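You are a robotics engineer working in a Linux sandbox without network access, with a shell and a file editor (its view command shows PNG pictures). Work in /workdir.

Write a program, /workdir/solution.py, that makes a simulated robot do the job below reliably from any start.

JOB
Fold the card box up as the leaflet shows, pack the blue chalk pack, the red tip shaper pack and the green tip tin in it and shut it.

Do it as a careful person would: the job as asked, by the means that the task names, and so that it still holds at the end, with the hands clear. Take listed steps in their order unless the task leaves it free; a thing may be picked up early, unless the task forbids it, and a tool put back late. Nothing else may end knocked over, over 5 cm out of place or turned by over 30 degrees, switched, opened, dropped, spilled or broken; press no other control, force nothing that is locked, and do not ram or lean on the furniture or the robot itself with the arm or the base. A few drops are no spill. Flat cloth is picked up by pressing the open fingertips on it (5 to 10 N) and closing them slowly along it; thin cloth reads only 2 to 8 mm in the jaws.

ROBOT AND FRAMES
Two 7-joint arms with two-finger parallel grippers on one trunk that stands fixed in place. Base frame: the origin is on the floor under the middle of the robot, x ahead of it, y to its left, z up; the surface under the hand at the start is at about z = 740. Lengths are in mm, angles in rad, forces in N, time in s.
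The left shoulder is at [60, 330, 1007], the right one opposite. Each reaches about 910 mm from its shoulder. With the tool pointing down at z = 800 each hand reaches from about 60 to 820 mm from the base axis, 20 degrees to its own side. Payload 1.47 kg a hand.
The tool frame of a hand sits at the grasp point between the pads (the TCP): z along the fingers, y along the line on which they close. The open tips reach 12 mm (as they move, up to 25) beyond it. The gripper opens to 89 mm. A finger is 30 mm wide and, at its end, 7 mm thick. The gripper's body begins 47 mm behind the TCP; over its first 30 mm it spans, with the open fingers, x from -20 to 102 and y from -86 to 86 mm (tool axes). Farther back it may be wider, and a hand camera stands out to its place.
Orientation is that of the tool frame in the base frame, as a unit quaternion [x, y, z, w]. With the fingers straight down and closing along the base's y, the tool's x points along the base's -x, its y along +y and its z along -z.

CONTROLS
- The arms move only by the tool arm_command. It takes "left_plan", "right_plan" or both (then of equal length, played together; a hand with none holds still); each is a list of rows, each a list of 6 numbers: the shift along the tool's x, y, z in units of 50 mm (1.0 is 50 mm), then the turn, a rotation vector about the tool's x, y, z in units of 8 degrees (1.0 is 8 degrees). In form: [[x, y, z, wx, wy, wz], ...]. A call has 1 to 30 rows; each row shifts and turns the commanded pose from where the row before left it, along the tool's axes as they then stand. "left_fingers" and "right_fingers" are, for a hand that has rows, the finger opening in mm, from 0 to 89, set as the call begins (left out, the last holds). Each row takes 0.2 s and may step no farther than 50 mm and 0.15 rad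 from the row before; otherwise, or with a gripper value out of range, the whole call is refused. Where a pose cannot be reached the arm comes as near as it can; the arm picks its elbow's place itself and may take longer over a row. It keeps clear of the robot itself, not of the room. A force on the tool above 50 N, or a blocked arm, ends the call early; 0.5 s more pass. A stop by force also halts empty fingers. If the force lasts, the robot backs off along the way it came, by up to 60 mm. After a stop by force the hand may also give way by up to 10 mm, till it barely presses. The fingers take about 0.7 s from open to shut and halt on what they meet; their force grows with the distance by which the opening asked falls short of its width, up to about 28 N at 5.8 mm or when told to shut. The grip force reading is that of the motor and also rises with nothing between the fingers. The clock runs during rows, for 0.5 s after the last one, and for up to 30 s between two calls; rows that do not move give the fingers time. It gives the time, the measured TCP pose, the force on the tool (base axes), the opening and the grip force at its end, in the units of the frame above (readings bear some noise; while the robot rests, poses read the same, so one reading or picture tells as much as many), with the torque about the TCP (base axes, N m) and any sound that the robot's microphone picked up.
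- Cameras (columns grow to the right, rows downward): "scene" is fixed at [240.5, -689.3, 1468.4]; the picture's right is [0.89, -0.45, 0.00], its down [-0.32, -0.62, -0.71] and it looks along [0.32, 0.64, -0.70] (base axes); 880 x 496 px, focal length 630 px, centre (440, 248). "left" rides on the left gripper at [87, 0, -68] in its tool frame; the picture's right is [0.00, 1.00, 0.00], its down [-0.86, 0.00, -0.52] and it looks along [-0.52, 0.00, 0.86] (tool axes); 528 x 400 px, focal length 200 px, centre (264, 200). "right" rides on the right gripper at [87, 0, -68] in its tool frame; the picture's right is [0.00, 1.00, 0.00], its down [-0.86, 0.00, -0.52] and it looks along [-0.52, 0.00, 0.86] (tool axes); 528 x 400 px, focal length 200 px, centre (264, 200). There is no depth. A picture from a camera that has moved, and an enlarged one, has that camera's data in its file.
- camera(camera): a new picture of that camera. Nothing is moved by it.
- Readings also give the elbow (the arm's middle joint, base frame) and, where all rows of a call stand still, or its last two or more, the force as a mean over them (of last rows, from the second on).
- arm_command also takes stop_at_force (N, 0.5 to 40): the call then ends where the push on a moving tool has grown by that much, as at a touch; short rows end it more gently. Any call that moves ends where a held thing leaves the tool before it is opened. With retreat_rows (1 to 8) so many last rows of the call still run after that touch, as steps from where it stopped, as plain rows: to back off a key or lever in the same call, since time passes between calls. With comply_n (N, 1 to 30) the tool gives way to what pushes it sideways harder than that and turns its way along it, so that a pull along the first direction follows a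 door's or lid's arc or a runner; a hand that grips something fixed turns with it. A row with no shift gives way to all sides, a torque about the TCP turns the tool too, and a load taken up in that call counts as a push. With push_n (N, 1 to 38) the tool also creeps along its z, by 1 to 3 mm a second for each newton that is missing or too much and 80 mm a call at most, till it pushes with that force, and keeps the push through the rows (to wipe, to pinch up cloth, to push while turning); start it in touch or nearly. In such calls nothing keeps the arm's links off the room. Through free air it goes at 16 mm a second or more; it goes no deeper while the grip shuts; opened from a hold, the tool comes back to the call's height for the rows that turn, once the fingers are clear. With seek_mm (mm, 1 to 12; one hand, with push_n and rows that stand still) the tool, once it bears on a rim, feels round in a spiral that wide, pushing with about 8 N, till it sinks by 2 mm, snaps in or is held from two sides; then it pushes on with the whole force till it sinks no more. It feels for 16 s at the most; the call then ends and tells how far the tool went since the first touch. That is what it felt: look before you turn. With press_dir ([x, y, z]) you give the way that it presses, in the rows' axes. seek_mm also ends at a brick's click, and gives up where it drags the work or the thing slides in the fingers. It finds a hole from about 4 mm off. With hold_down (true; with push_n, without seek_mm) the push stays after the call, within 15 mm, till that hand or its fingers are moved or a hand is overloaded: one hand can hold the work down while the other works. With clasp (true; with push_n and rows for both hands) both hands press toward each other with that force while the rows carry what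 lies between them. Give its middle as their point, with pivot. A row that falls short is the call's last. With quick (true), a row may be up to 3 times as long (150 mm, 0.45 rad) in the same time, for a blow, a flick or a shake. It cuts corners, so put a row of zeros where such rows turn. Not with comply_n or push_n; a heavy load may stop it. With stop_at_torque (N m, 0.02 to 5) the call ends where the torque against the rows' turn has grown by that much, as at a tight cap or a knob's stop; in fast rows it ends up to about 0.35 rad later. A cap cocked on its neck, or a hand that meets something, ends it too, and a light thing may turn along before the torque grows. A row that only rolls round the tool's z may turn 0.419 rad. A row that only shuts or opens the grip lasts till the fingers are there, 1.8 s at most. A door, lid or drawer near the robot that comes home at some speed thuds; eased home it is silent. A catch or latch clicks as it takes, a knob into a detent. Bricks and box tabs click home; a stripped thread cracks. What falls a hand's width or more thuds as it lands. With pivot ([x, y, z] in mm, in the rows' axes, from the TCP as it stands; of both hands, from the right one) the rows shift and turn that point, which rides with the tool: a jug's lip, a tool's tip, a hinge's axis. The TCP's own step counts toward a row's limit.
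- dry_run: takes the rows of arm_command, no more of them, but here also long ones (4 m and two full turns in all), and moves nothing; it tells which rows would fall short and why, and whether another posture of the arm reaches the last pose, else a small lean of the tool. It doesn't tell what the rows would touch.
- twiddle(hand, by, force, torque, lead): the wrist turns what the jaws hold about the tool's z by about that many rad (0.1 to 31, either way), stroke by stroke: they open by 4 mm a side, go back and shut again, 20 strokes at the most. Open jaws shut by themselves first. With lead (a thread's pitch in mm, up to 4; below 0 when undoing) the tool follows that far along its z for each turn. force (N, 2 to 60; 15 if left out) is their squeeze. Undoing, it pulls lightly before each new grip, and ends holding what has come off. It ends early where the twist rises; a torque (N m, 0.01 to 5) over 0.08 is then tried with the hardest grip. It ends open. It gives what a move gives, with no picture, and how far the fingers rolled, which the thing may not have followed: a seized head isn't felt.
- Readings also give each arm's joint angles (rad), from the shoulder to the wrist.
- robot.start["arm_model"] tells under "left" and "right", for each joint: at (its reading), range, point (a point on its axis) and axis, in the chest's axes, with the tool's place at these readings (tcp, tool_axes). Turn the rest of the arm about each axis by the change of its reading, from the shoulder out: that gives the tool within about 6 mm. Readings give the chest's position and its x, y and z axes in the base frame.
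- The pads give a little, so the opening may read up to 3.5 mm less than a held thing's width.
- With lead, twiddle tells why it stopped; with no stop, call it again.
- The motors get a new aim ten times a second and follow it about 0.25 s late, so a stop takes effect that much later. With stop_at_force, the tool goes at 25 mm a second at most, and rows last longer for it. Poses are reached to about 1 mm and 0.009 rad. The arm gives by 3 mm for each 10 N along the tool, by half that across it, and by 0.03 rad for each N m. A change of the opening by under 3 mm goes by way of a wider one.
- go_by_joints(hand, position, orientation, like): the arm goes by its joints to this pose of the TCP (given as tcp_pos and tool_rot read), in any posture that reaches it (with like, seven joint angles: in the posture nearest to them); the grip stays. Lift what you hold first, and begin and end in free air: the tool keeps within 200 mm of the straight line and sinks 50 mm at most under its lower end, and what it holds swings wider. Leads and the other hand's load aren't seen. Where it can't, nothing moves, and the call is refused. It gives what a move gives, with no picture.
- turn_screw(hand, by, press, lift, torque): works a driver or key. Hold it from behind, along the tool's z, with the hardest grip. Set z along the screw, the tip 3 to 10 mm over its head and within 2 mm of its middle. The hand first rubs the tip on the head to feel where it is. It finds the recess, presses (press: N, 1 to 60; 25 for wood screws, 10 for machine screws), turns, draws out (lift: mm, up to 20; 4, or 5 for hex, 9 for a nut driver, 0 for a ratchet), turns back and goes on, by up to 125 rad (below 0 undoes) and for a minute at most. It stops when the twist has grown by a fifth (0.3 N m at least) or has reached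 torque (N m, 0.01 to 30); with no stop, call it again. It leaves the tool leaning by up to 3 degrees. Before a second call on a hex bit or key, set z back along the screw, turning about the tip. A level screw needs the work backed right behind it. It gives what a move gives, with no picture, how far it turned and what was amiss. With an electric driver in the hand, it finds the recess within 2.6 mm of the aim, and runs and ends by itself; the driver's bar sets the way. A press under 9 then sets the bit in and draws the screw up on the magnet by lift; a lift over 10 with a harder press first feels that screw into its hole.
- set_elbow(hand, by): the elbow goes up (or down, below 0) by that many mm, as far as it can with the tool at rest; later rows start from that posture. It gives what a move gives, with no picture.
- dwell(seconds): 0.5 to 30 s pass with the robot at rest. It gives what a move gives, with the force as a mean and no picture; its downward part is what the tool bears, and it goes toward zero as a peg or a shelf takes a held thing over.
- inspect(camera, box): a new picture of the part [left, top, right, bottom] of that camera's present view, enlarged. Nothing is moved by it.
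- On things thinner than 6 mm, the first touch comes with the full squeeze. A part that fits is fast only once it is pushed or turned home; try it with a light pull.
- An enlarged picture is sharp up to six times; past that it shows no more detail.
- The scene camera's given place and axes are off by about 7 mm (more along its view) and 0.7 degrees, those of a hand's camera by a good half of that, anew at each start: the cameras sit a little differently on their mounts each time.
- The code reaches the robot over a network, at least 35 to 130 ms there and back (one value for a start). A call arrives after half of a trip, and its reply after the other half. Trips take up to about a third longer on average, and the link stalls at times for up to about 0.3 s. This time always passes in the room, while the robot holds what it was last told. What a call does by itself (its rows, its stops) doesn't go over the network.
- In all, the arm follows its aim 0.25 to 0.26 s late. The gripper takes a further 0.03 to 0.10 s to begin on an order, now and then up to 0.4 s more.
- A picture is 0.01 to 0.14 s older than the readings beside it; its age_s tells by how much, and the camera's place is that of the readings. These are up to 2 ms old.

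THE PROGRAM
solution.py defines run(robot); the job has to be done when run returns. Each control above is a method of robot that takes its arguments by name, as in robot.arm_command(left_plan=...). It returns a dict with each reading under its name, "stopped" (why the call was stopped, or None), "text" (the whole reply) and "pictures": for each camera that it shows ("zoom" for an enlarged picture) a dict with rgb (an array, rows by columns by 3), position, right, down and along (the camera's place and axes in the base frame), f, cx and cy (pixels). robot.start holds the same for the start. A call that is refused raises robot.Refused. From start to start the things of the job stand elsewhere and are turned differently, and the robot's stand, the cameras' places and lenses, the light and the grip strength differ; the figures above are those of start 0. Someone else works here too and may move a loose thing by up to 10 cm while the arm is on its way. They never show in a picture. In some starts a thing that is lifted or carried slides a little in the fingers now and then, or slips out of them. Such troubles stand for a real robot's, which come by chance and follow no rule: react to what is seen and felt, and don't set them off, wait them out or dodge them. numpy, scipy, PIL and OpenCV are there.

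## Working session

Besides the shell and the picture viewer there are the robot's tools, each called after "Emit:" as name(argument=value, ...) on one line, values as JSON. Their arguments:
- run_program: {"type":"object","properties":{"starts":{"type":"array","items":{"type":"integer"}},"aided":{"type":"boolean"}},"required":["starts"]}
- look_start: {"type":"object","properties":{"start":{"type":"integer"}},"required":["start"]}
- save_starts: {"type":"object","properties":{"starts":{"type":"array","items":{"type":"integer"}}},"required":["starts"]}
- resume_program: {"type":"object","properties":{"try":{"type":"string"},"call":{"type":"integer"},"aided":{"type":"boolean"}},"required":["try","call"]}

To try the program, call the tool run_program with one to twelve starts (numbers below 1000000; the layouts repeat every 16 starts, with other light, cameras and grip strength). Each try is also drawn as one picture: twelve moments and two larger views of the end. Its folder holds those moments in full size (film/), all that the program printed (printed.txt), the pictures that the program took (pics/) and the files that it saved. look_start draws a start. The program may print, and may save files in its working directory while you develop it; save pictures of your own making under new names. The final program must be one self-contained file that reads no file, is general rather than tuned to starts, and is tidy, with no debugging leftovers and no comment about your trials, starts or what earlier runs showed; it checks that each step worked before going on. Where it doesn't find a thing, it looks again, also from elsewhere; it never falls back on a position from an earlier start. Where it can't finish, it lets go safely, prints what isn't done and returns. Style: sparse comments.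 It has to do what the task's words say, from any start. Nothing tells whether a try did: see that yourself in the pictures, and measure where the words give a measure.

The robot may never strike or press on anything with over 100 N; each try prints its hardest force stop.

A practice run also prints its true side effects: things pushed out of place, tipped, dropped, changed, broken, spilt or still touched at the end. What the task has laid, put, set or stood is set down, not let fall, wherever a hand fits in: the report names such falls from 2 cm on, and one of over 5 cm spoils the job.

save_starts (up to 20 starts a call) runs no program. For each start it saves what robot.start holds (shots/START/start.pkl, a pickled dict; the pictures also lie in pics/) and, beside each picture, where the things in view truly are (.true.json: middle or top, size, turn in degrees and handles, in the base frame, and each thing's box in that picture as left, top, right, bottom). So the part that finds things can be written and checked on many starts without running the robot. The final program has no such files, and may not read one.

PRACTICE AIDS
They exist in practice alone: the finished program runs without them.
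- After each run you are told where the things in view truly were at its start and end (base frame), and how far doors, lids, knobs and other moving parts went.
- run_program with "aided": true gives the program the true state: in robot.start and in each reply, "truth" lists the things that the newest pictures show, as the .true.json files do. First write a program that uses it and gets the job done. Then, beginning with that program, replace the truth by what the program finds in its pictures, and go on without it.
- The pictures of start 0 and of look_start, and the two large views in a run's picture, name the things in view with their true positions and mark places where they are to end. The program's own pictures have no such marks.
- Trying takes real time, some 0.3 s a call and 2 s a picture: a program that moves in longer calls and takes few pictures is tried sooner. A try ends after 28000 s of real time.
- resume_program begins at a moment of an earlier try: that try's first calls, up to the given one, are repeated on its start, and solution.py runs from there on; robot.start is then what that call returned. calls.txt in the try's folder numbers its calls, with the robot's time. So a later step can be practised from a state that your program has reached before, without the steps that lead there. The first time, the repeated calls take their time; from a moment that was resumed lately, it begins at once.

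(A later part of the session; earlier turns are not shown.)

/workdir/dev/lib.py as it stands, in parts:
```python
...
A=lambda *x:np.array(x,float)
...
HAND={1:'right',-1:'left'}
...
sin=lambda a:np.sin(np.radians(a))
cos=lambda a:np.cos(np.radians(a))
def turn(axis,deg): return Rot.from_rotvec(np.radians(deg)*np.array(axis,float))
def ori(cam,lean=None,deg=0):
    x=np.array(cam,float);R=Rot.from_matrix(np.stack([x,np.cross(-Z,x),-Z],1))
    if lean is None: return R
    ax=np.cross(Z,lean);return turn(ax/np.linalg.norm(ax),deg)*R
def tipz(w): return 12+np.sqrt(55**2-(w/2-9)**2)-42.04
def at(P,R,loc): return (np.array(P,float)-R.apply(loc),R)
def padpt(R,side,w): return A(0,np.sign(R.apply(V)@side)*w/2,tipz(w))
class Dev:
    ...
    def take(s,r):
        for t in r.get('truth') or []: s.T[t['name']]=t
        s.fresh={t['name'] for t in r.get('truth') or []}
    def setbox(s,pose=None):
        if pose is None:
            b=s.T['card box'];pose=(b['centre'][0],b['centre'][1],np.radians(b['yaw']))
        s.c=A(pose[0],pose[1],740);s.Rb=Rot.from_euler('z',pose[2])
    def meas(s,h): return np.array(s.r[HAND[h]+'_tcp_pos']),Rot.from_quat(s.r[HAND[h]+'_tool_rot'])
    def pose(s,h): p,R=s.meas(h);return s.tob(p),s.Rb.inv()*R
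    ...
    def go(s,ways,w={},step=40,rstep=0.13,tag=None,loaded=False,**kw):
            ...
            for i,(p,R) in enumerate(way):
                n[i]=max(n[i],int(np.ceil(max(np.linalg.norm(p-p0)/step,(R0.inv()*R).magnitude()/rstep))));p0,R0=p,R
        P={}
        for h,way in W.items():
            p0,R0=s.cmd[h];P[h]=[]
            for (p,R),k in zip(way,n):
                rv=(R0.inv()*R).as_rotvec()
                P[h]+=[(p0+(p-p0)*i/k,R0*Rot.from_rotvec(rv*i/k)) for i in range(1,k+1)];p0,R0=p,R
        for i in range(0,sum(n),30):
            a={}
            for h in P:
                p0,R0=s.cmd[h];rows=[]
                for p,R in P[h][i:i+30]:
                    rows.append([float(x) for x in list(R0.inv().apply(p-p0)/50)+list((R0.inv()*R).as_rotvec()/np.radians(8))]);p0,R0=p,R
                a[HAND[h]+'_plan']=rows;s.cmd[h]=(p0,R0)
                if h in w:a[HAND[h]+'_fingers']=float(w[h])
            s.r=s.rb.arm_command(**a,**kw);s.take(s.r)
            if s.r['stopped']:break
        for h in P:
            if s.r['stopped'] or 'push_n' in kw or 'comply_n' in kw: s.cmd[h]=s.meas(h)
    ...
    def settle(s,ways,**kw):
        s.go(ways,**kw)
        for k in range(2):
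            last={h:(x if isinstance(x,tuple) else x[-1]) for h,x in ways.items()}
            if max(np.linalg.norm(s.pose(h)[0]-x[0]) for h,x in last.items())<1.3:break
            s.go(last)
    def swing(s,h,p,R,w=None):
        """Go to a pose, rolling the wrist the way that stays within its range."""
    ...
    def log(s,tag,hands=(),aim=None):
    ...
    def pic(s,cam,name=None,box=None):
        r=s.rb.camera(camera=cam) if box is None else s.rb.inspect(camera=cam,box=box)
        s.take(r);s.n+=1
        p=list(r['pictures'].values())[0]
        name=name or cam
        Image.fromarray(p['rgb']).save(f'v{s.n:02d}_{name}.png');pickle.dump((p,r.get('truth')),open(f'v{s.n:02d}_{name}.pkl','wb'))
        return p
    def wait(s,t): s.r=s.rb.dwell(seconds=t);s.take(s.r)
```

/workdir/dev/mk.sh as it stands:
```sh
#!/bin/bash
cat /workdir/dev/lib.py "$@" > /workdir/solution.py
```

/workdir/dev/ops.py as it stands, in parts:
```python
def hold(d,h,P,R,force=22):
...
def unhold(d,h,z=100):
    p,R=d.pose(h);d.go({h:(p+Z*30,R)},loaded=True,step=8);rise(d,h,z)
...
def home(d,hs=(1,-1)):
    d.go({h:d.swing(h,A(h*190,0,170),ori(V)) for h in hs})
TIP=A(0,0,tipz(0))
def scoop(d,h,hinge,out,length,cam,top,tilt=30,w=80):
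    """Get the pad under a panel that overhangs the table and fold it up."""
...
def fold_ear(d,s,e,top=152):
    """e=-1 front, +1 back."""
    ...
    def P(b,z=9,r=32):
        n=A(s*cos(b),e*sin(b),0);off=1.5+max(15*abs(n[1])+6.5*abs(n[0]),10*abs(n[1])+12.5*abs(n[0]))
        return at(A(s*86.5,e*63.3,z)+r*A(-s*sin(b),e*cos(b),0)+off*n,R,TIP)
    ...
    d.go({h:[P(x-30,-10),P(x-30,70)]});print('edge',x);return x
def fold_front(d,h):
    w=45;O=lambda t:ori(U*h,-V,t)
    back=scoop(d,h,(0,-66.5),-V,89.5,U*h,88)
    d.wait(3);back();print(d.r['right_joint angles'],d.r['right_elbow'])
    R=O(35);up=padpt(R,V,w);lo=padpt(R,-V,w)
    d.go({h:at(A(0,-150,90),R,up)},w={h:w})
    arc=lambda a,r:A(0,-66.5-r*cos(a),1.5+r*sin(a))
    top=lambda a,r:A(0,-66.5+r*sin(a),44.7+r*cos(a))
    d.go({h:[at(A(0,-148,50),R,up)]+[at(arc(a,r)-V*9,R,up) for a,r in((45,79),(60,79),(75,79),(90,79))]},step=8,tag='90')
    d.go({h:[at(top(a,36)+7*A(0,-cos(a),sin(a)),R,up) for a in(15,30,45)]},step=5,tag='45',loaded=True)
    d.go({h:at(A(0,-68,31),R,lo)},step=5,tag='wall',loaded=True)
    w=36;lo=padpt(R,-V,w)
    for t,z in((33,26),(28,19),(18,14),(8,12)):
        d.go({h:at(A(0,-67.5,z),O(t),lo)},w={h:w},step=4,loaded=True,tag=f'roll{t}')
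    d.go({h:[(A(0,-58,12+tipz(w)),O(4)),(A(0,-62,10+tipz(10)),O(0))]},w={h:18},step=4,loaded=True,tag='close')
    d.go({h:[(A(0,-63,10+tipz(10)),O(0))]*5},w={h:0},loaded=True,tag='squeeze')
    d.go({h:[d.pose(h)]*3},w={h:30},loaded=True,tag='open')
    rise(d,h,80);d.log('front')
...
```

Emit:
resume_program(try="runs/021_start11", call=94, aided=true)

```text
start 11: the program ran to its end; ended at 225 s after 9 calls; force stops 1, the hardest at 50 N; side effects: care box is still touched; picture: runs/022_start11/film.png
truly, at the start (base frame, mm): card box middle [529.0, 9.0, 741.0], turned -78.0 degrees; blue chalk pack middle [512.0, 270.0, 752.0], turned -150.0 degrees; card box inside top [530.0, 9.0, 743.0], turned -78.0 degrees; red tip shaper pack middle [631.0, 245.0, 750.0], turned -20.0 degrees; green tip tin middle [673.0, -188.0, 749.0], turned 111.0 degrees; card box left side middle [507.0, 114.0, 741.0], turned to 0.0 degrees (shut 90.0, open 0.0); card box left front ear middle [418.0, 96.0, 741.0], turned to -0.0 degrees (shut 90.0, open 0.0); card box left back ear middle [592.0, 132.0, 741.0], turned to 0.0 degrees (shut 90.0, open 0.0); card box right front ear middle [462.0, -116.0, 741.0], turned to -0.0 degrees (shut 90.0, open 0.0); card box right side middle [551.0, -97.0, 741.0], turned to 0.0 degrees (shut 90.0, open 0.0); card box inner wall middle [394.0, -20.0, 741.0], turned to 0.0 degrees (shut 90.0, open 0.0); card box wall top middle [418.0, -15.0, 741.0], turned to -0.0 degrees (shut 90.0, open 0.0); card box front wall middle [442.0, -10.0, 741.0], turned to -0.0 degrees (shut 90.0, open 0.0); card box left lid wing middle [679.0, 140.0, 741.0], turned to 0.0 degrees (shut 90.0, open 0.0); card box back wall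 middle [615.0, 27.0, 741.0], turned to -0.0 degrees (shut 90.0, open 0.0); card box right back ear middle [637.0, -79.0, 741.0], turned to 0.0 degrees (shut 90.0, open 0.0)
truly, at the end (base frame, mm): card box middle [439.0, -1.0, 741.0], turned -90.0 degrees; blue chalk pack middle [512.0, 270.0, 752.0], turned -150.0 degrees; card box inside top [440.0, -1.0, 743.0], turned -90.0 degrees; red tip shaper pack middle [631.0, 245.0, 750.0], turned -20.0 degrees; green tip tin middle [673.0, -188.0, 749.0], turned 111.0 degrees; card box back wall middle [527.0, -2.0, 742.0], turned to 0.7 degrees (shut 90.0, open 0.0); card box left front ear middle [375.0, 58.0, 762.0], turned to 87.7 degrees (shut 90.0, open 0.0); card box left side middle [439.0, 84.0, 763.0], turned to 92.0 degrees (shut 90.0, open 0.0); card box front wall middle [350.0, -1.0, 741.0], turned to -0.2 degrees (shut 90.0, open 0.0); card box right front ear middle [372.0, -60.0, 762.0], turned to 84.2 degrees (shut 90.0, open 0.0); card box left back ear middle [520.0, 101.0, 763.0], turned to -44.6 degrees (shut 90.0, open 0.0); card box wall top middle [325.0, -1.0, 741.0], turned to -1.5 degrees (shut 90.0, open 0.0); card box right side middle [438.0, -87.0, 763.0], turned to 92.0 degrees (shut 90.0, open 0.0); card box inner wall middle [301.0, -1.0, 740.0], turned to -1.3 degrees (shut 90.0, open 0.0); card box lid middle [610.0, -2.0, 742.0], turned to -0.2 degrees (shut 90.0, open 0.0); card box right back ear middle [519.0, -105.0, 763.0], turned to -44.7 degrees (shut 90.0, open 0.0)
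truly, parts that move: card box left side turns from 90 (shut) to 0 (open) degrees: 0 at the start, -0.1 to 160.7 on the way, 92 at the end; card box left front ear turns from 90 (shut) to 0 (open) degrees: -0 at the start, -78.9 to 151.1 on the way, 87.7 at the end; card box left back ear turns from 90 (shut) to 0 (open) degrees: 0 at the start, -78.8 to 1.9 on the way, -44.6 at the end; card box right front ear turns from 90 (shut) to 0 (open) degrees: -0 at the start, -78.9 to 145.3 on the way, 84.2 at the end; card box right side turns from 90 (shut) to 0 (open) degrees: 0 at the start, 0 to 160.8 on the way, 92 at the end; card box inner wall turns from 90 (shut) to 0 (open) degrees: 0 at the start, -5.5 to 0 on the way, -1.3 at the end; card box wall top turns from 90 (shut) to 0 (open) degrees: -0 at the start, -12.5 to -0 on the way, -1.5 at the end; card box front wall turns from 90 (shut) to 0 (open) degrees: -0 at the start, -20.7 to 0.8 on the way, -0.2 at the end
219s start: R(-7,-24,32) F(0,1,1) w0 L(-25,44,30) F(-4,-3,31) w0 | LS=92 RS=92 LFE=88 RFE=84 b(0,0,1,-90,t0)
21.5
221s up1: R(-7,-24,34) F(0,0,-1) w0 | LS=92 RS=92 LFE=88 RFE=84 b(0,0,1,-90,t0)
222s up2: R(-8,-24,36) F(0,-0,0) w0 | LS=92 RS=92 LFE=88 RFE=84 b(0,1,1,-90,t0)
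222s up3: R(-7,-23,37) F(1,1,-0) w0 | LS=92 RS=92 LFE=88 RFE=84 b(0,1,1,-90,t0)
223s up4: R(-7,-24,40) F(-0,0,0) w0 | LS=92 RS=92 LFE=88 RFE=84 b(0,1,1,-90,t0)
224s up5: R(-7,-24,42) F(0,-1,1) w0 | LS=92 RS=92 LFE=88 RFE=84 b(0,1,1,-90,t0)
225s up6: R(-8,-24,44) F(1,-1,0) w0 | LS=92 RS=92 LFE=88 RFE=84 b(0,1,1,-90,t0)
22.3
```

```bash
cd /workdir; paste runs/021_start11/calls.txt runs/022_start11/calls.txt | sed -n '1,3p;60,100p'; ls runs/022_start11; head -5 runs/022_start11/printed.txt
```

```text
1 6.2 s arm_command	1 6.2 s arm_command
2 8.7 s arm_command	2 8.4 s arm_command
3 9.7 s arm_command	3 9.4 s arm_command
60 150.8 s arm_command	60 147.6 s arm_command
61 153.0 s arm_command	61 149.8 s arm_command
62 154.5 s arm_command	62 152.1 s arm_command
63 155.8 s arm_command	63 153.1 s arm_command
64 161.8 s arm_command	64 159.1 s arm_command
65 168.4 s dwell	65 165.7 s dwell
66 171.2 s arm_command	66 168.5 s arm_command
67 172.8 s arm_command	67 170.1 s arm_command
68 174.2 s arm_command	68 171.5 s arm_command
69 175.6 s arm_command	69 173.2 s arm_command
70 175.8 s camera	70 173.3 s camera
71 178.1 s arm_command	71 175.0 s arm_command
72 179.5 s arm_command	72 176.4 s arm_command
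73 180.5 s arm_command	73 177.4 s arm_command
74 181.5 s arm_command	74 178.3 s arm_command
75 183.3 s arm_command	75 179.4 s arm_command
76 184.8 s arm_command	76 180.9 s arm_command
77 187.1 s arm_command	77 183.1 s arm_command
78 187.2 s camera	78 183.2 s camera
79 187.6 s camera	79 183.6 s camera
80 193.6 s arm_command	80 187.8 s arm_command
81 195.6 s arm_command	81 189.8 s arm_command
82 201.8 s arm_command	82 196.0 s arm_command
83 205.4 s dwell	83 199.6 s dwell
84 209.2 s arm_command	84 202.6 s arm_command
85 210.4 s arm_command	85 203.7 s arm_command
86 214.4 s arm_command	86 208.1 s arm_command
87 216.4 s arm_command	87 210.1 s arm_command
88 218.1 s arm_command	88 211.7 s arm_command
89 219.3 s arm_command	89 212.7 s arm_command
90 220.8 s arm_command	90 214.2 s arm_command
91 222.0 s arm_command	91 215.4 s arm_command
92 223.0 s arm_command	92 216.4 s arm_command
93 224.9 s arm_command	93 217.8 s arm_command
94 226.6 s arm_command	94 219.4 s arm_command
95 227.8 s arm_command	95 219.5 s camera
96 228.6 s arm_command	96 219.8 s inspect
97 228.7 s camera	97 220.8 s arm_command
98 232.8 s arm_command	98 221.6 s arm_command
99 234.2 s arm_command	99 222.4 s arm_command
100 235.3 s arm_command	100 223.3 s arm_command
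calls.txt
film
film.png
pics
printed.txt
solution.py
v01_a.pkl
v01_a.png
v02_z.pkl
v02_z.png
v03_b.pkl
v03_b.png
219s start: R(-7,-24,32) F(0,1,1) w0 L(-25,44,30) F(-4,-3,31) w0 | LS=92 RS=92 LFE=88 RFE=84 b(0,0,1,-90,t0)
21.5
221s up1: R(-7,-24,34) F(0,0,-1) w0 | LS=92 RS=92 LFE=88 RFE=84 b(0,0,1,-90,t0)
222s up2: R(-8,-24,36) F(0,-0,0) w0 | LS=92 RS=92 LFE=88 RFE=84 b(0,1,1,-90,t0)
222s up3: R(-7,-23,37) F(1,1,-0) w0 | LS=92 RS=92 LFE=88 RFE=84 b(0,1,1,-90,t0)
```

View /workdir/runs/022_start11/film.png

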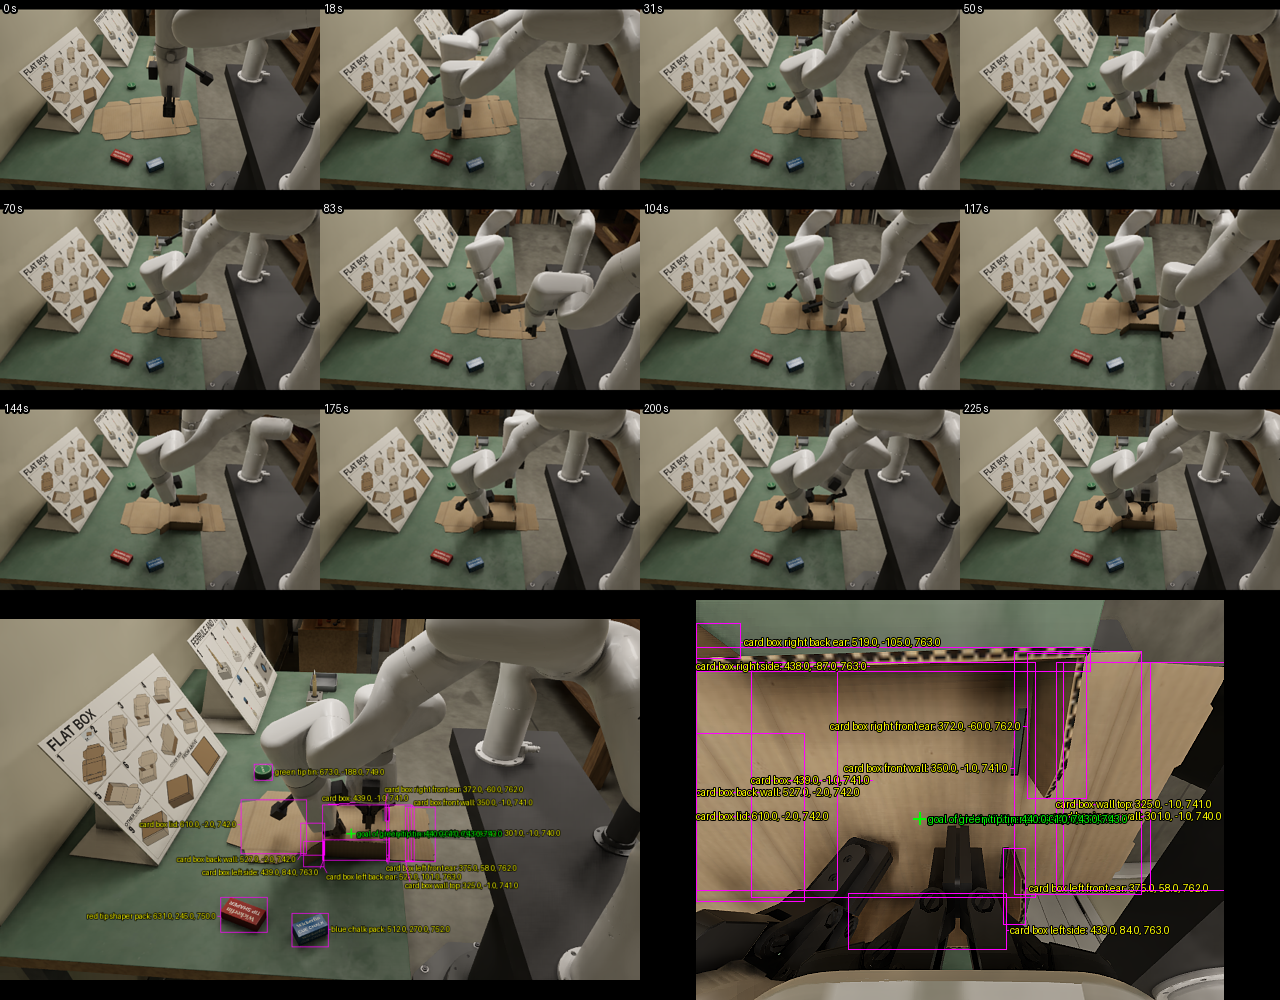

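```bash
cd /workdir; python3 - <<'E'
s=open('dev/ops.py').read()
i=s.index('def fold_front');
s=s[:i]+'''def roll_front(d,h):
    w=45;O=lambda t:ori(U*h,-V,t)
    back=scoop(d,h,(0,-66.5),-V,89.5,U*h,88)
    d.wait(3);back()
    R=O(35);up=padpt(R,V,w);lo=padpt(R,-V,w)
    d.go({h:at(A(0,-150,90),R,up)},w={h:w})
    arc=lambda a,r:A(0,-66.5-r*cos(a),1.5+r*sin(a))
    top=lambda a,r:A(0,-66.5+r*sin(a),44.7+r*cos(a))
    d.go({h:[at(A(0,-148,50),R,up)]+[at(arc(a,r)-V*9,R,up) for a,r in((45,79),(60,79),(75,79),(90,79))]},step=8)
    d.go({h:[at(top(a,36)+7*A(0,-cos(a),sin(a)),R,up) for a in(15,30,45)]},step=5,loaded=True)
    d.go({h:at(A(0,-68,31),R,lo)},step=5,tag='wall',loaded=True)
    w=36;lo=padpt(R,-V,w)
    for t,z in((33,26),(28,19),(18,14),(8,12)):
        d.go({h:at(A(0,-67.5,z),O(t),lo)},w={h:w},step=4,loaded=True,tag=f'roll{t}')
def shove(d,h,dx):
    p,R=d.pose(h);d.go({h:(p+d.Rb.inv().apply(U*dx),R)},step=12,tag='shove',push_n=16,press_dir=[float(x) for x in R.inv().apply(-Z)])
def grip(d,h,P=(20,38),lean=(0.5,0.85),deg=24):
    d.setbox();hold(d,h,(h*P[0],P[1]),ori(V,A(h*lean[0],lean[1],0),deg),32)
def swap(d,h):
    home(d,[-h]);unhold(d,h);home(d,[h])
'''
open('dev/ops.py','w').write(s)
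E
cat > dev/e7.py <<'E'
def run(robot):
    d=Dev(robot);d.pic('scene');d.setbox();d.show=('LS','RS','LFE','RFE','FW','WT','IW')
    unhold(d,-1);hold(d,-1,(-20,38),ori(V,A(-.5,.85,0),24),16)
    shove(d,-1,70);unhold(d,-1);grip(d,-1);d.pic('left');d.setbox()
    h=1;O=lambda t:ori(U*h,-V,t)
    roll_front(d,h)
    d.go({h:[(A(0,-58,12+tipz(w:=36)),O(4)),(A(0,-60,10+tipz(10)),O(0))]},w={h:18},step=4,loaded=True,tag='close')
    d.go({h:[(A(0,-60,10+tipz(10)),O(0))]*5},w={h:0},loaded=True,tag='squeeze')
    d.pic('right','z',[200,100,380,320])
    p,R=A(0,-60,10+tipz(10)),O(0)
    for k in range(1,6):
        d.go({h:(p+Z*3*k,R)},loaded=True,tag=f'up{k}')
    print(d.r['right_grasp_force'])
    d.pic('right','b')
E
dev/mk.sh dev/ops.py dev/e7.py
```

```text
(no output)
```

Emit:
resume_program(try="runs/022_start11", call=70, aided=true)

```text
start 11: the program ran to its end; ended at 233 s after 37 calls; force stops 0; side effects: care box is still touched; care box front is still touched; care box inner is still touched; picture: runs/023_start11/film.png
truly, at the start (base frame, mm): card box middle [529.0, 9.0, 741.0], turned -78.0 degrees; blue chalk pack middle [512.0, 270.0, 752.0], turned -150.0 degrees; card box inside top [530.0, 9.0, 743.0], turned -78.0 degrees; red tip shaper pack middle [631.0, 245.0, 750.0], turned -20.0 degrees; green tip tin middle [673.0, -188.0, 749.0], turned 111.0 degrees; card box left side middle [507.0, 114.0, 741.0], turned to 0.0 degrees (shut 90.0, open 0.0); card box left front ear middle [418.0, 96.0, 741.0], turned to -0.0 degrees (shut 90.0, open 0.0); card box left back ear middle [592.0, 132.0, 741.0], turned to 0.0 degrees (shut 90.0, open 0.0); card box right front ear middle [462.0, -116.0, 741.0],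 turned to -0.0 degrees (shut 90.0, open 0.0); card box right side middle [551.0, -97.0, 741.0], turned to 0.0 degrees (shut 90.0, open 0.0); card box inner wall middle [394.0, -20.0, 741.0], turned to 0.0 degrees (shut 90.0, open 0.0); card box wall top middle [418.0, -15.0, 741.0], turned to -0.0 degrees (shut 90.0, open 0.0); card box front wall middle [442.0, -10.0, 741.0], turned to -0.0 degrees (shut 90.0, open 0.0); card box left lid wing middle [679.0, 140.0, 741.0], turned to 0.0 degrees (shut 90.0, open 0.0); card box back wall middle [615.0, 27.0, 741.0], turned to -0.0 degrees (shut 90.0, open 0.0); card box right back ear middle [637.0, -79.0, 741.0], turned to 0.0 degrees (shut 90.0, open 0.0)
truly, at the end (base frame, mm): card box middle [476.0, -1.0, 745.0], turned -91.0 degrees; blue chalk pack middle [512.0, 270.0, 752.0], turned -150.0 degrees; card box inside top [478.0, -1.0, 747.0], turned -91.0 degrees; red tip shaper pack middle [631.0, 245.0, 750.0], turned -20.0 degrees; green tip tin middle [673.0, -188.0, 749.0], turned 111.0 degrees; card box wall top middle [415.0, 0.0, 793.0], turned to 70.0 degrees (shut 90.0, open 0.0); card box inner wall middle [418.0, 0.0, 773.0], turned to 106.7 degrees (shut 90.0, open 0.0); card box front wall middle [410.0, 0.0, 771.0], turned to 89.6 degrees (shut 90.0, open 0.0); card box back wall middle [564.0, -2.0, 741.0], turned to 3.4 degrees (shut 90.0, open 0.0); card box left front ear middle [414.0, 59.0, 769.0], turned to 89.6 degrees (shut 90.0, open 0.0); card box right front ear middle [413.0, -59.0, 770.0], turned to 89.6 degrees (shut 90.0, open 0.0); card box left side middle [478.0, 85.0, 767.0], turned to 91.7 degrees (shut 90.0, open 0.0); card box left back ear middle [559.0, 101.0, 762.0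], turned to -44.6 degrees (shut 90.0, open 0.0); card box right side middle [476.0, -87.0, 767.0], turned to 90.5 degrees (shut 90.0, open 0.0); card box lid middle [647.0, -3.0, 742.0], turned to -0.2 degrees (shut 90.0, open 0.0); card box right back ear middle [556.0, -105.0, 762.0], turned to -44.7 degrees (shut 90.0, open 0.0)
truly, parts that move: card box left side turns from 90 (shut) to 0 (open) degrees: 0 at the start, -0.1 to 160.7 on the way, 91.7 at the end; card box left front ear turns from 90 (shut) to 0 (open) degrees: -0 at the start, -78.9 to 151.1 on the way, 89.6 at the end; card box left back ear turns from 90 (shut) to 0 (open) degrees: 0 at the start, -78.8 to 1.9 on the way, -44.6 at the end; card box right front ear turns from 90 (shut) to 0 (open) degrees: -0 at the start, -78.9 to 145.3 on the way, 89.6 at the end; card box right side turns from 90 (shut) to 0 (open) degrees: 0 at the start, 0 to 160.8 on the way, 90.5 at the end; card box inner wall turns from 90 (shut) to 0 (open) degrees: 0 at the start, 0 to 106.7 on the way, 106.7 at the end; card box wall top turns from 90 (shut) to 0 (open) degrees: -0 at the start, -0 to 98.3 on the way, 70 at the end; card box front wall turns from 90 (shut) to 0 (open) degrees: -0 at the start, -0.6 to 90.7 on the way, 89.6 at the end
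184s shove: L(-21,118,30) F(-1,-6,14) w0 | LS=92 RS=92 LFE=88 RFE=84 b(2,57,1,-91,t0)
198s under: R(-1,-132,20) F(-0,-0,-1) w80 | LS=92 RS=92 LFE=88 RFE=84 b(-0,1,1,-91,t0)
205s scoop: R(-1,-44,110) F(-0,-2,-0) w80 | LS=92 RS=89 LFE=89 RFE=89 FW=80 WT=6 IW=6 b(1,3,1,-91,t0)
211s left: R(1,-131,124) F(1,-1,0) w80 | LS=92 RS=89 LFE=88 RFE=86 FW=43 b(1,3,1,-91,t0)
220s wall: R(-1,-63,64) F(1,-2,3) w45 | LS=92 RS=89 LFE=90 RFE=90 FW=91 WT=57 IW=13 b(1,4,1,-91,t0)
221s roll33: R(-1,-64,58) F(-1,0,4) w37 E3/0 | LS=92 RS=89 LFE=90 RFE=89 FW=86 WT=79 IW=11 b(1,4,1,-91,t0)
222s roll28: R(-1,-62,50) F(-1,0,4) w37 | LS=92 RS=90 LFE=90 RFE=90 FW=88 WT=97 IW=11 b(1,4,1,-91,t0)
223s roll18: R(-1,-56,45) F(-1,1,6) w37 E3/0 | LS=92 RS=90 LFE=90 RFE=90 FW=88 WT=98 IW=25 b(1,4,1,-91,t0)
225s roll8: R(-1,-51,41) F(-0,0,4) w37 E4/0 | LS=92 RS=90 LFE=90 RFE=90 FW=88 WT=98 IW=35 b(1,4,1,-91,t0)
226s close: R(-1,-54,40) F(0,3,8) w21 E7/1 | LS=92 RS=90 LFE=90 RFE=90 FW=88 WT=98 IW=60 b(1,4,1,-91,t0)
228s squeeze: R(-1,-55,40) F(1,4,7) w21 E7/1 | LS=92 RS=90 LFE=90 RFE=90 FW=88 WT=94 IW=64 b(1,4,1,-91,t0)
229s up1: R(-1,-55,40) F(-1,8,0) w21 E5/1 | LS=92 RS=90 LFE=90 RFE=90 FW=88 WT=93 IW=66 b(2,4,1,-91,t0)
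230s up2: R(-1,-55,42) F(-2,9,-3) w19 E5/1 | LS=92 RS=90 LFE=90 RFE=90 FW=88 WT=88 IW=74 b(2,4,2,-91,t1)
231s up3: R(-1,-56,44) F(-2,6,-3) w17 E4/1 | LS=92 RS=90 LFE=90 RFE=90 FW=88 WT=79 IW=88 b(2,4,3,-91,t2)
232s up4: R(-1,-57,45) F(-2,6,-3) w14 E3/0 | LS=92 RS=90 LFE=90 RFE=90 FW=89 WT=73 IW=98 b(2,4,4,-91,t2)
232s up5: R(-1,-58,48) F(-2,5,-5) w11 E3/0 | LS=92 RS=90 LFE=90 RFE=90 FW=90 WT=70 IW=106 b(2,4,5,-91,t3)
15.6
```

```bash
cd /workdir; tail -4 runs/023_start11/calls.txt; cat > dev/e7.py <<'E'
def run(robot):
    d=Dev(robot);d.pic('right');d.setbox();d.show=('LS','RS','LFE','RFE','FW','WT','IW')
    h=1;O=lambda t:ori(U*h,-V,t)
    p,R=d.pose(h)
    for k in range(1,7):
        d.go({h:(p-Z*3*k,R)},loaded=True,tag=f'down{k}')
    print(d.r['text'])
    d.go({h:[d.pose(h)]*3},w={h:24},tag='open')
    d.pic('right','b')
    p,R=d.pose(h)
    d.go({h:[(p+A(0,-2,20),O(8)),(p+A(0,-15,55),O(20))]},tag='off')
    d.pic('right','c')
E
dev/mk.sh dev/ops.py dev/e7.py
```

```text
104 230.8 s arm_command
105 231.7 s arm_command
106 232.5 s arm_command
107 232.6 s camera
```

Emit:
resume_program(try="runs/023_start11", call=106, aided=true)

```text
start 11: the program ran to its end; ended at 242 s after 11 calls; force stops 0; side effects: care box is still touched; picture: runs/024_start11/film.png
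truly, at the start (base frame, mm): card box middle [529.0, 9.0, 741.0], turned -78.0 degrees; blue chalk pack middle [512.0, 270.0, 752.0], turned -150.0 degrees; card box inside top [530.0, 9.0, 743.0], turned -78.0 degrees; red tip shaper pack middle [631.0, 245.0, 750.0], turned -20.0 degrees; green tip tin middle [673.0, -188.0, 749.0], turned 111.0 degrees; card box left side middle [507.0, 114.0, 741.0], turned to 0.0 degrees (shut 90.0, open 0.0); card box left front ear middle [418.0, 96.0, 741.0], turned to -0.0 degrees (shut 90.0, open 0.0); card box left back ear middle [592.0, 132.0, 741.0], turned to 0.0 degrees (shut 90.0, open 0.0); card box right front ear middle [462.0, -116.0, 741.0], turned to -0.0 degrees (shut 90.0, open 0.0); card box right side middle [551.0, -97.0, 741.0], turned to 0.0 degrees (shut 90.0, open 0.0); card box inner wall middle [394.0, -20.0, 741.0], turned to 0.0 degrees (shut 90.0, open 0.0); card box wall top middle [418.0, -15.0, 741.0], turned to -0.0 degrees (shut 90.0, open 0.0); card box front wall middle [442.0, -10.0, 741.0], turned to -0.0 degrees (shut 90.0, open 0.0); card box left lid wing middle [679.0, 140.0, 741.0], turned to 0.0 degrees (shut 90.0, open 0.0); card box back wall middle [615.0, 27.0, 741.0], turned to -0.0 degrees (shut 90.0, open 0.0); card box right back ear middle [637.0, -79.0, 741.0], turned to 0.0 degrees (shut 90.0, open 0.0)
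truly, at the end (base frame, mm): card box middle [477.0, -1.0, 741.0], turned -91.0 degrees; blue chalk pack middle [512.0, 270.0, 752.0], turned -150.0 degrees; card box inside top [478.0, -1.0, 743.0], turned -91.0 degrees; red tip shaper pack middle [631.0, 245.0, 750.0], turned -20.0 degrees; green tip tin middle [673.0, -188.0, 749.0], turned 111.0 degrees; card box wall top middle [413.0, 0.0, 785.0], turned to 75.3 degrees (shut 90.0, open 0.0); card box back wall middle [565.0, -2.0, 742.0], turned to 0.8 degrees (shut 90.0, open 0.0); card box inner wall middle [417.0, 0.0, 765.0], turned to 103.5 degrees (shut 90.0, open 0.0); card box front wall middle [410.0, 0.0, 763.0], turned to 89.6 degrees (shut 90.0, open 0.0); card box left side middle [478.0, 85.0, 763.0], turned to 91.7 degrees (shut 90.0, open 0.0); card box left front ear middle [414.0, 59.0, 762.0], turned to 89.6 degrees (shut 90.0, open 0.0); card box left back ear middle [558.0, 102.0, 763.0], turned to -44.6 degrees (shut 90.0, open 0.0); card box right front ear middle [413.0, -59.0, 763.0], turned to 89.6 degrees (shut 90.0, open 0.0); card box right side middle [476.0, -87.0, 763.0], turned to 90.3 degrees (shut 90.0, open 0.0); card box lid middle [648.0, -2.0, 743.0], turned to -0.2 degrees (shut 90.0, open 0.0); card box right back ear middle [556.0, -105.0, 763.0], turned to -44.7 degrees (shut 90.0, open 0.0)
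truly, parts that move: card box left side turns from 90 (shut) to 0 (open) degrees: 0 at the start, 0 to 92.1 on the way, 91.7 at the end; card box left front ear turns from 90 (shut) to 0 (open) degrees: -0 at the start, -0 to 90.1 on the way, 89.6 at the end; card box left back ear turns from 90 (shut) to 0 (open) degrees: 0 at the start, -44.7 to 0 on the way, -44.6 at the end; card box right front ear turns from 90 (shut) to 0 (open) degrees: -0 at the start, -0 to 90.2 on the way, 89.6 at the end; card box right side turns from 90 (shut) to 0 (open) degrees: 0 at the start, 0 to 92.1 on the way, 90.3 at the end; card box inner wall turns from 90 (shut) to 0 (open) degrees: 0 at the start, 0 to 110.3 on the way, 103.5 at the end; card box wall top turns from 90 (shut) to 0 (open) degrees: -0 at the start, -0 to 98.2 on the way, 75.3 at the end; card box front wall turns from 90 (shut) to 0 (open) degrees: -0 at the start, -0.5 to 90.6 on the way, 89.6 at the end
234s down1: R(-1,-63,44) F(-2,5,-7) w9 | LS=92 RS=90 LFE=90 RFE=90 FW=90 WT=70 IW=110 b(1,0,3,-91,t1)
234s down2: R(-1,-64,42) F(-1,3,-3) w9 | LS=92 RS=90 LFE=90 RFE=90 FW=90 WT=71 IW=109 b(1,0,2,-91,t0)
235s down3: R(-1,-64,41) F(1,1,0) w9 E5/1 | LS=92 RS=90 LFE=90 RFE=90 FW=90 WT=72 IW=109 b(1,0,1,-91,t0)
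236s down4: R(-1,-64,41) F(3,-0,8) w9 E8/1 | LS=92 RS=90 LFE=90 RFE=90 FW=90 WT=72 IW=109 b(1,0,1,-91,t0)
237s down5: R(-1,-64,41) F(3,-2,14) w9 E11/1 | LS=92 RS=90 LFE=90 RFE=90 FW=90 WT=72 IW=108 b(1,0,1,-91,t0)
238s down6: R(-1,-64,41) F(6,-6,23) w9 E14/0 | LS=92 RS=90 LFE=90 RFE=90 FW=90 WT=72 IW=108 b(1,0,1,-91,t0)
time_s: 237.9
left_tcp_pos: [522.4, 23.2, 769.5]
left_tool_rot: [0.979, -0.013, -0.17, 0.111]
left_ft_force: [-4.5, 1.4, 29.9]
left_still pressing with: 32
left_wrist_torque: [-0.09, -0.06, 0.03]
left_grip_width: 0.0
left_grasp_force: 20.9
left_joint angles: [0.967, 0.836, -0.674, 1.588, 0.864, 1.279, -0.058]
left_elbow: [225.1, 148.1, 1170.4]
right_tcp_pos: [413.5, 2.2, 781.3]
right_tool_rot: [-0.703, 0.711, 0.004, -0.002]
right_ft_force: [-6.0, -6.1, 22.8]
right_wrist_torque: [0.02, 0.21, 0.12]
right_grip_width: 9.0
right_grasp_force: 24.7
right_joint angles: [1.682, 0.607, -0.967, 2.129, 0.735, 0.791, 1.824]
right_elbow: [82.0, -136.3, 1229.9]
right joints allow a turn about the tool's z of: [1.396, -6.109]
chest position: [-1.1, -0.2, 1007.0]
chest axes: [[1.0, 0.0, 0.0011], [0.0, 1.0, 0.0001], [-0.0011, -0.0001, 1.0]]
240s open: R(-1,-63,41) F(0,-0,0) w24 | LS=92 RS=90 LFE=90 RFE=90 FW=90 WT=75 IW=104 b(1,0,1,-91,t0)
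242s off: R(-1,-79,86) F(1,-1,-0) w24 E11/0 | LS=92 RS=90 LFE=90 RFE=90 FW=90 WT=75 IW=104 b(1,0,1,-91,t0)
```

```bash
cd /workdir; tail -2 runs/024_start11/calls.txt; cat > dev/e7.py <<'E'
def run(robot):
    d=Dev(robot);d.pic('right');d.setbox();d.show=('LS','RS','LFE','RFE','FW','WT','IW')
    h=1;O=lambda t:ori(U*h,-V,t);R=O(15)
    d.go({h:[at(A(0,-66,70),R,TIP)]*3},w={h:0},tag='above')
    d.go({h:at(A(0,-62,53),R,TIP)},tag='near')
    for z in (47,44,41,38,35,32):
        d.go({h:at(A(0,-62,z),R,TIP)},tag=f'z{z}',loaded=True)
    d.go({h:at(A(0,-66,70),R,TIP)},tag='off',loaded=True)
    d.pic('right','c')
    home(d,[1]);unhold(d,-1);home(d,[-1]);d.log('free');d.pic('scene')
E
dev/mk.sh dev/ops.py dev/e7.py
```

```text
116 241.5 s arm_command
117 241.6 s camera
```

Emit:
resume_program(try="runs/024_start11", call=117, aided=true)

```text
start 11: the program ran to its end; ended at 258 s after 16 calls; force stops 0; side effects: none; picture: runs/025_start11/film.png
truly, at the start (base frame, mm): card box middle [529.0, 9.0, 741.0], turned -78.0 degrees; blue chalk pack middle [512.0, 270.0, 752.0], turned -150.0 degrees; card box inside top [530.0, 9.0, 743.0], turned -78.0 degrees; red tip shaper pack middle [631.0, 245.0, 750.0], turned -20.0 degrees; green tip tin middle [673.0, -188.0, 749.0], turned 111.0 degrees; card box left side middle [507.0, 114.0, 741.0], turned to 0.0 degrees (shut 90.0, open 0.0); card box left front ear middle [418.0, 96.0, 741.0], turned to -0.0 degrees (shut 90.0, open 0.0); card box left back ear middle [592.0, 132.0, 741.0], turned to 0.0 degrees (shut 90.0, open 0.0); card box right front ear middle [462.0, -116.0, 741.0], turned to -0.0 degrees (shut 90.0, open 0.0); card box right side middle [551.0, -97.0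, 741.0], turned to 0.0 degrees (shut 90.0, open 0.0); card box inner wall middle [394.0, -20.0, 741.0], turned to 0.0 degrees (shut 90.0, open 0.0); card box wall top middle [418.0, -15.0, 741.0], turned to -0.0 degrees (shut 90.0, open 0.0); card box front wall middle [442.0, -10.0, 741.0], turned to -0.0 degrees (shut 90.0, open 0.0); card box left lid wing middle [679.0, 140.0, 741.0], turned to 0.0 degrees (shut 90.0, open 0.0); card box back wall middle [615.0, 27.0, 741.0], turned to -0.0 degrees (shut 90.0, open 0.0); card box right back ear middle [637.0, -79.0, 741.0], turned to 0.0 degrees (shut 90.0, open 0.0)
truly, at the end (base frame, mm): card box middle [473.0, 2.0, 741.0], turned -91.0 degrees; blue chalk pack middle [512.0, 270.0, 752.0], turned -150.0 degrees; card box inside top [475.0, 2.0, 743.0], turned -91.0 degrees; red tip shaper pack middle [631.0, 245.0, 750.0], turned -20.0 degrees; green tip tin middle [673.0, -188.0, 749.0], turned 111.0 degrees; card box left side middle [474.0, 87.0, 763.0], turned to 91.7 degrees (shut 90.0, open 0.0); card box right side middle [472.0, -85.0, 763.0], turned to 90.3 degrees (shut 90.0, open 0.0); card box left back ear middle [555.0, 104.0, 763.0], turned to -44.6 degrees (shut 90.0, open 0.0); card box right back ear middle [553.0, -103.0, 763.0], turned to -44.7 degrees (shut 90.0, open 0.0); card box left front ear middle [410.0, 61.0, 762.0], turned to 89.6 degrees (shut 90.0, open 0.0); card box right front ear middle [409.0, -57.0, 763.0], turned to 89.6 degrees (shut 90.0, open 0.0); card box wall top middle [410.0, 2.0, 785.0], turned to 83.7 degrees (shut 90.0, open 0.0); card box inner wall middle [413.0, 2.0, 764.0], turned to 95.3 degrees (shut 90.0, open 0.0); card box front wall middle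 [406.0, 2.0, 763.0], turned to 89.3 degrees (shut 90.0, open 0.0); card box left lid wing middle [648.0, 98.0, 742.0], turned to 0.0 degrees (shut 90.0, open 0.0); card box right lid wing middle [646.0, -98.0, 742.0], turned to 0.0 degrees (shut 90.0, open 0.0)
truly, parts that move: card box left side turns from 90 (shut) to 0 (open) degrees: 0 at the start, 0 to 91.7 on the way, 91.7 at the end; card box left front ear turns from 90 (shut) to 0 (open) degrees: -0 at the start, -0 to 91 on the way, 89.6 at the end; card box left back ear turns from 90 (shut) to 0 (open) degrees: 0 at the start, -44.6 to 0 on the way, -44.6 at the end; card box right front ear turns from 90 (shut) to 0 (open) degrees: -0 at the start, -0 to 91 on the way, 89.6 at the end; card box right side turns from 90 (shut) to 0 (open) degrees: 0 at the start, 0 to 90.3 on the way, 90.3 at the end; card box inner wall turns from 90 (shut) to 0 (open) degrees: 0 at the start, 0 to 110.2 on the way, 95.3 at the end; card box wall top turns from 90 (shut) to 0 (open) degrees: -0 at the start, -0 to 83.7 on the way, 83.7 at the end; card box front wall turns from 90 (shut) to 0 (open) degrees: -0 at the start, -0 to 90.8 on the way, 89.3 at the end
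243s above: R(-1,-72,94) F(0,-0,0) w0 | LS=92 RS=90 LFE=90 RFE=90 FW=90 WT=76 IW=103 b(0,0,1,-91,t0)
244s near: R(0,-69,76) F(1,0,-0) w0 | LS=92 RS=90 LFE=90 RFE=90 FW=90 WT=76 IW=103 b(0,0,1,-91,t0)
245s z47: R(0,-70,70) F(-1,-0,-0) w0 | LS=92 RS=90 LFE=90 RFE=90 FW=90 WT=76 IW=103 b(0,0,1,-91,t0)
246s z44: R(0,-70,70) F(2,-1,8) w0 [heard: click, click] | LS=92 RS=90 LFE=90 RFE=90 FW=90 WT=81 IW=98 b(0,0,1,-91,t0)
247s z41: R(0,-69,70) F(4,-3,14) w0 E5/0 | LS=92 RS=90 LFE=90 RFE=90 FW=91 WT=81 IW=98 b(0,0,1,-91,t0)
247s z38: R(0,-69,70) F(6,-8,22) w0 E8/0 | LS=92 RS=90 LFE=91 RFE=91 FW=91 WT=81 IW=98 b(0,0,1,-91,t0)
248s z35: R(0,-69,70) F(8,-10,30) w0 E11/0 | LS=92 RS=90 LFE=91 RFE=91 FW=91 WT=81 IW=98 b(0,0,1,-91,t0)
249s z32: R(-0,-69,69) F(10,-10,35) w0 E14/0 | LS=92 RS=90 LFE=91 RFE=91 FW=91 WT=84 IW=96 b(0,0,1,-91,t0)
250s off: R(1,-75,92) F(0,-0,-0) w0 E4/0 | LS=92 RS=90 LFE=90 RFE=90 FW=89 WT=84 IW=95 b(0,0,1,-91,t0)
258s free: | LS=92 RS=90 LFE=90 RFE=90 FW=89 WT=84 IW=95 b(-3,-4,1,-91,t0)
```

```bash
cd /workdir
python3 - <<'E'
s=open('dev/lib.py').read()
old=s[s.index("        for i in range(0,sum(n),30):"):s.index("        for h in P:\n            if s.r['stopped'] or")]
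new='''        i=0
        while i<sum(n):
            a={}
            for h in P:
                p0,R0=s.cmd[h];rows=[]
                for p,R in P[h][i:i+30]:
                    rows.append([float(x) for x in list(R0.inv().apply(p-p0)/50)+list((R0.inv()*R).as_rotvec()/np.radians(8))]);p0,R0=p,R
                a[HAND[h]+'_plan']=rows;s.cmd[h]=(p0,R0)
                if h in w:a[HAND[h]+'_fingers']=float(w[h])
            s.r=s.rb.arm_command(**a,**kw);s.take(s.r)
            st=s.r['stopped']
            if st and 'held thing left' in st:
                print('  left:',st[:40]);i+=max(int(st.split()[1])-1,0)
                for h in HAND:s.cmd[h]=s.meas(h)
                for h in P:
                    if np.linalg.norm(P[h][i][0]-s.cmd[h][0])>45 or (P[h][i][1].inv()*s.cmd[h][1]).magnitude()>0.145: i=max(i-1,0)
                continue
            if st:break
            i+=30
'''
s=s.replace(old,new)
open('dev/lib.py','w').write(s)
E
cat >> dev/ops.py <<'E'
def pinch_front(d,h,u=55,z=24):
    R=ori(U*h,U*h,25);P=A(h*u,-63.2,z);ax=R.apply(Z)
    d.go({h:d.swing(h,*at(P-ax*70,R,TIP))},w={h:36})
    d.settle({h:at(P,R,TIP)})
    d.go({h:[at(P,R,TIP)]*4},w={h:0},tag='pinch')
    return at(P,R,TIP)
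def unpinch(d,h,w=30,back=60):
    p,R=d.pose(h)
    d.go({h:[(p,R)]*3},w={h:w});d.go({h:(p-R.apply(Z)*back,R)})
def raise_lid(d,h,held):
    g=-h;p,R=held;E=A(0,-68,0)
    tilt=lambda t:(E+turn(U,t).apply(p-E),turn(U,t)*R)
    Q=ori(-U*h,U*h,55);P=lambda u,v,z:at(A(h*u,v,z),Q,TIP)
    d.go({h:d.swing(h,*P(150,175,90))},w={h:0},tag='beside')
    d.go({g:[tilt(t) for t in(5,10,15)]},step=5,loaded=True,tag='tilt')
    d.go({h:[P(150,175,22),P(88,175,22)]},step=20,tag='under')
    d.go({h:[P(88,175,32),P(85,170,45),P(80,163,58)],g:[tilt(t) for t in(10,5,0)]},step=6,loaded=True,tag='down')
    for way in([(150,75),(130,92)],[(105,104),(80,110)],[(58,111),(40,106)],[(28,98),(20,88)]):
        d.go({h:[P(72,v,z) for v,z in way]},step=8,tag='lid')
    d.wait(6)
    d.go({h:[P(72,v,z) for v,z in((40,106),(80,112),(125,110),(165,100))]},step=15,tag='back')
    d.go({h:P(160,170,130)},tag='out')
E
cat > dev/e8.py <<'E'
def run(robot):
    d=Dev(robot);d.pic('scene');d.setbox();d.show=('LBE','RBE','BW','LID','LW','RW','FL')
    held=pinch_front(d,-1);d.setbox();held=d.pose(-1)
    d.go({-1:(held[0]-Z*3,held[1])},loaded=True,tag='seat')
    fold_ear(d,1,1);d.pic('scene')
    R=ori(V);d.go({1:(d.pose(1)[0]+Z*20,R)})
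    h=1;s=-1;e=1
    def P(b,z=9,r=32):
        n=A(s*cos(b),e*sin(b),0);off=1.5+max(15*abs(n[1])+6.5*abs(n[0]),10*abs(n[1])+12.5*abs(n[0]))
        return at(A(s*86.5,e*63.3,z)+r*A(-s*sin(b),e*cos(b),0)+off*n,R,TIP)
    d.go({h:P(-55,70)},tag='over');d.go({h:[P(-55)]})
    d.go({h:[P(b) for b in np.linspace(-40,152,14)]},step=8)
    d.wait(6);d.log('ear',[h,-1])
    d.go({h:[P(b) for b in np.linspace(137,65,6)]+[P(65,75)]},step=12,tag='back')
    d.go({h:(A(150,120,130),R)})
    d.pic('scene')
    raise_lid(d,1,held)
    d.pic('scene');d.pic('right');d.pic('left')
E
dev/mk.sh dev/ops.py dev/e8.py; tail -1 runs/025_start11/calls.txt
```

```text
133 258.3 s camera
```

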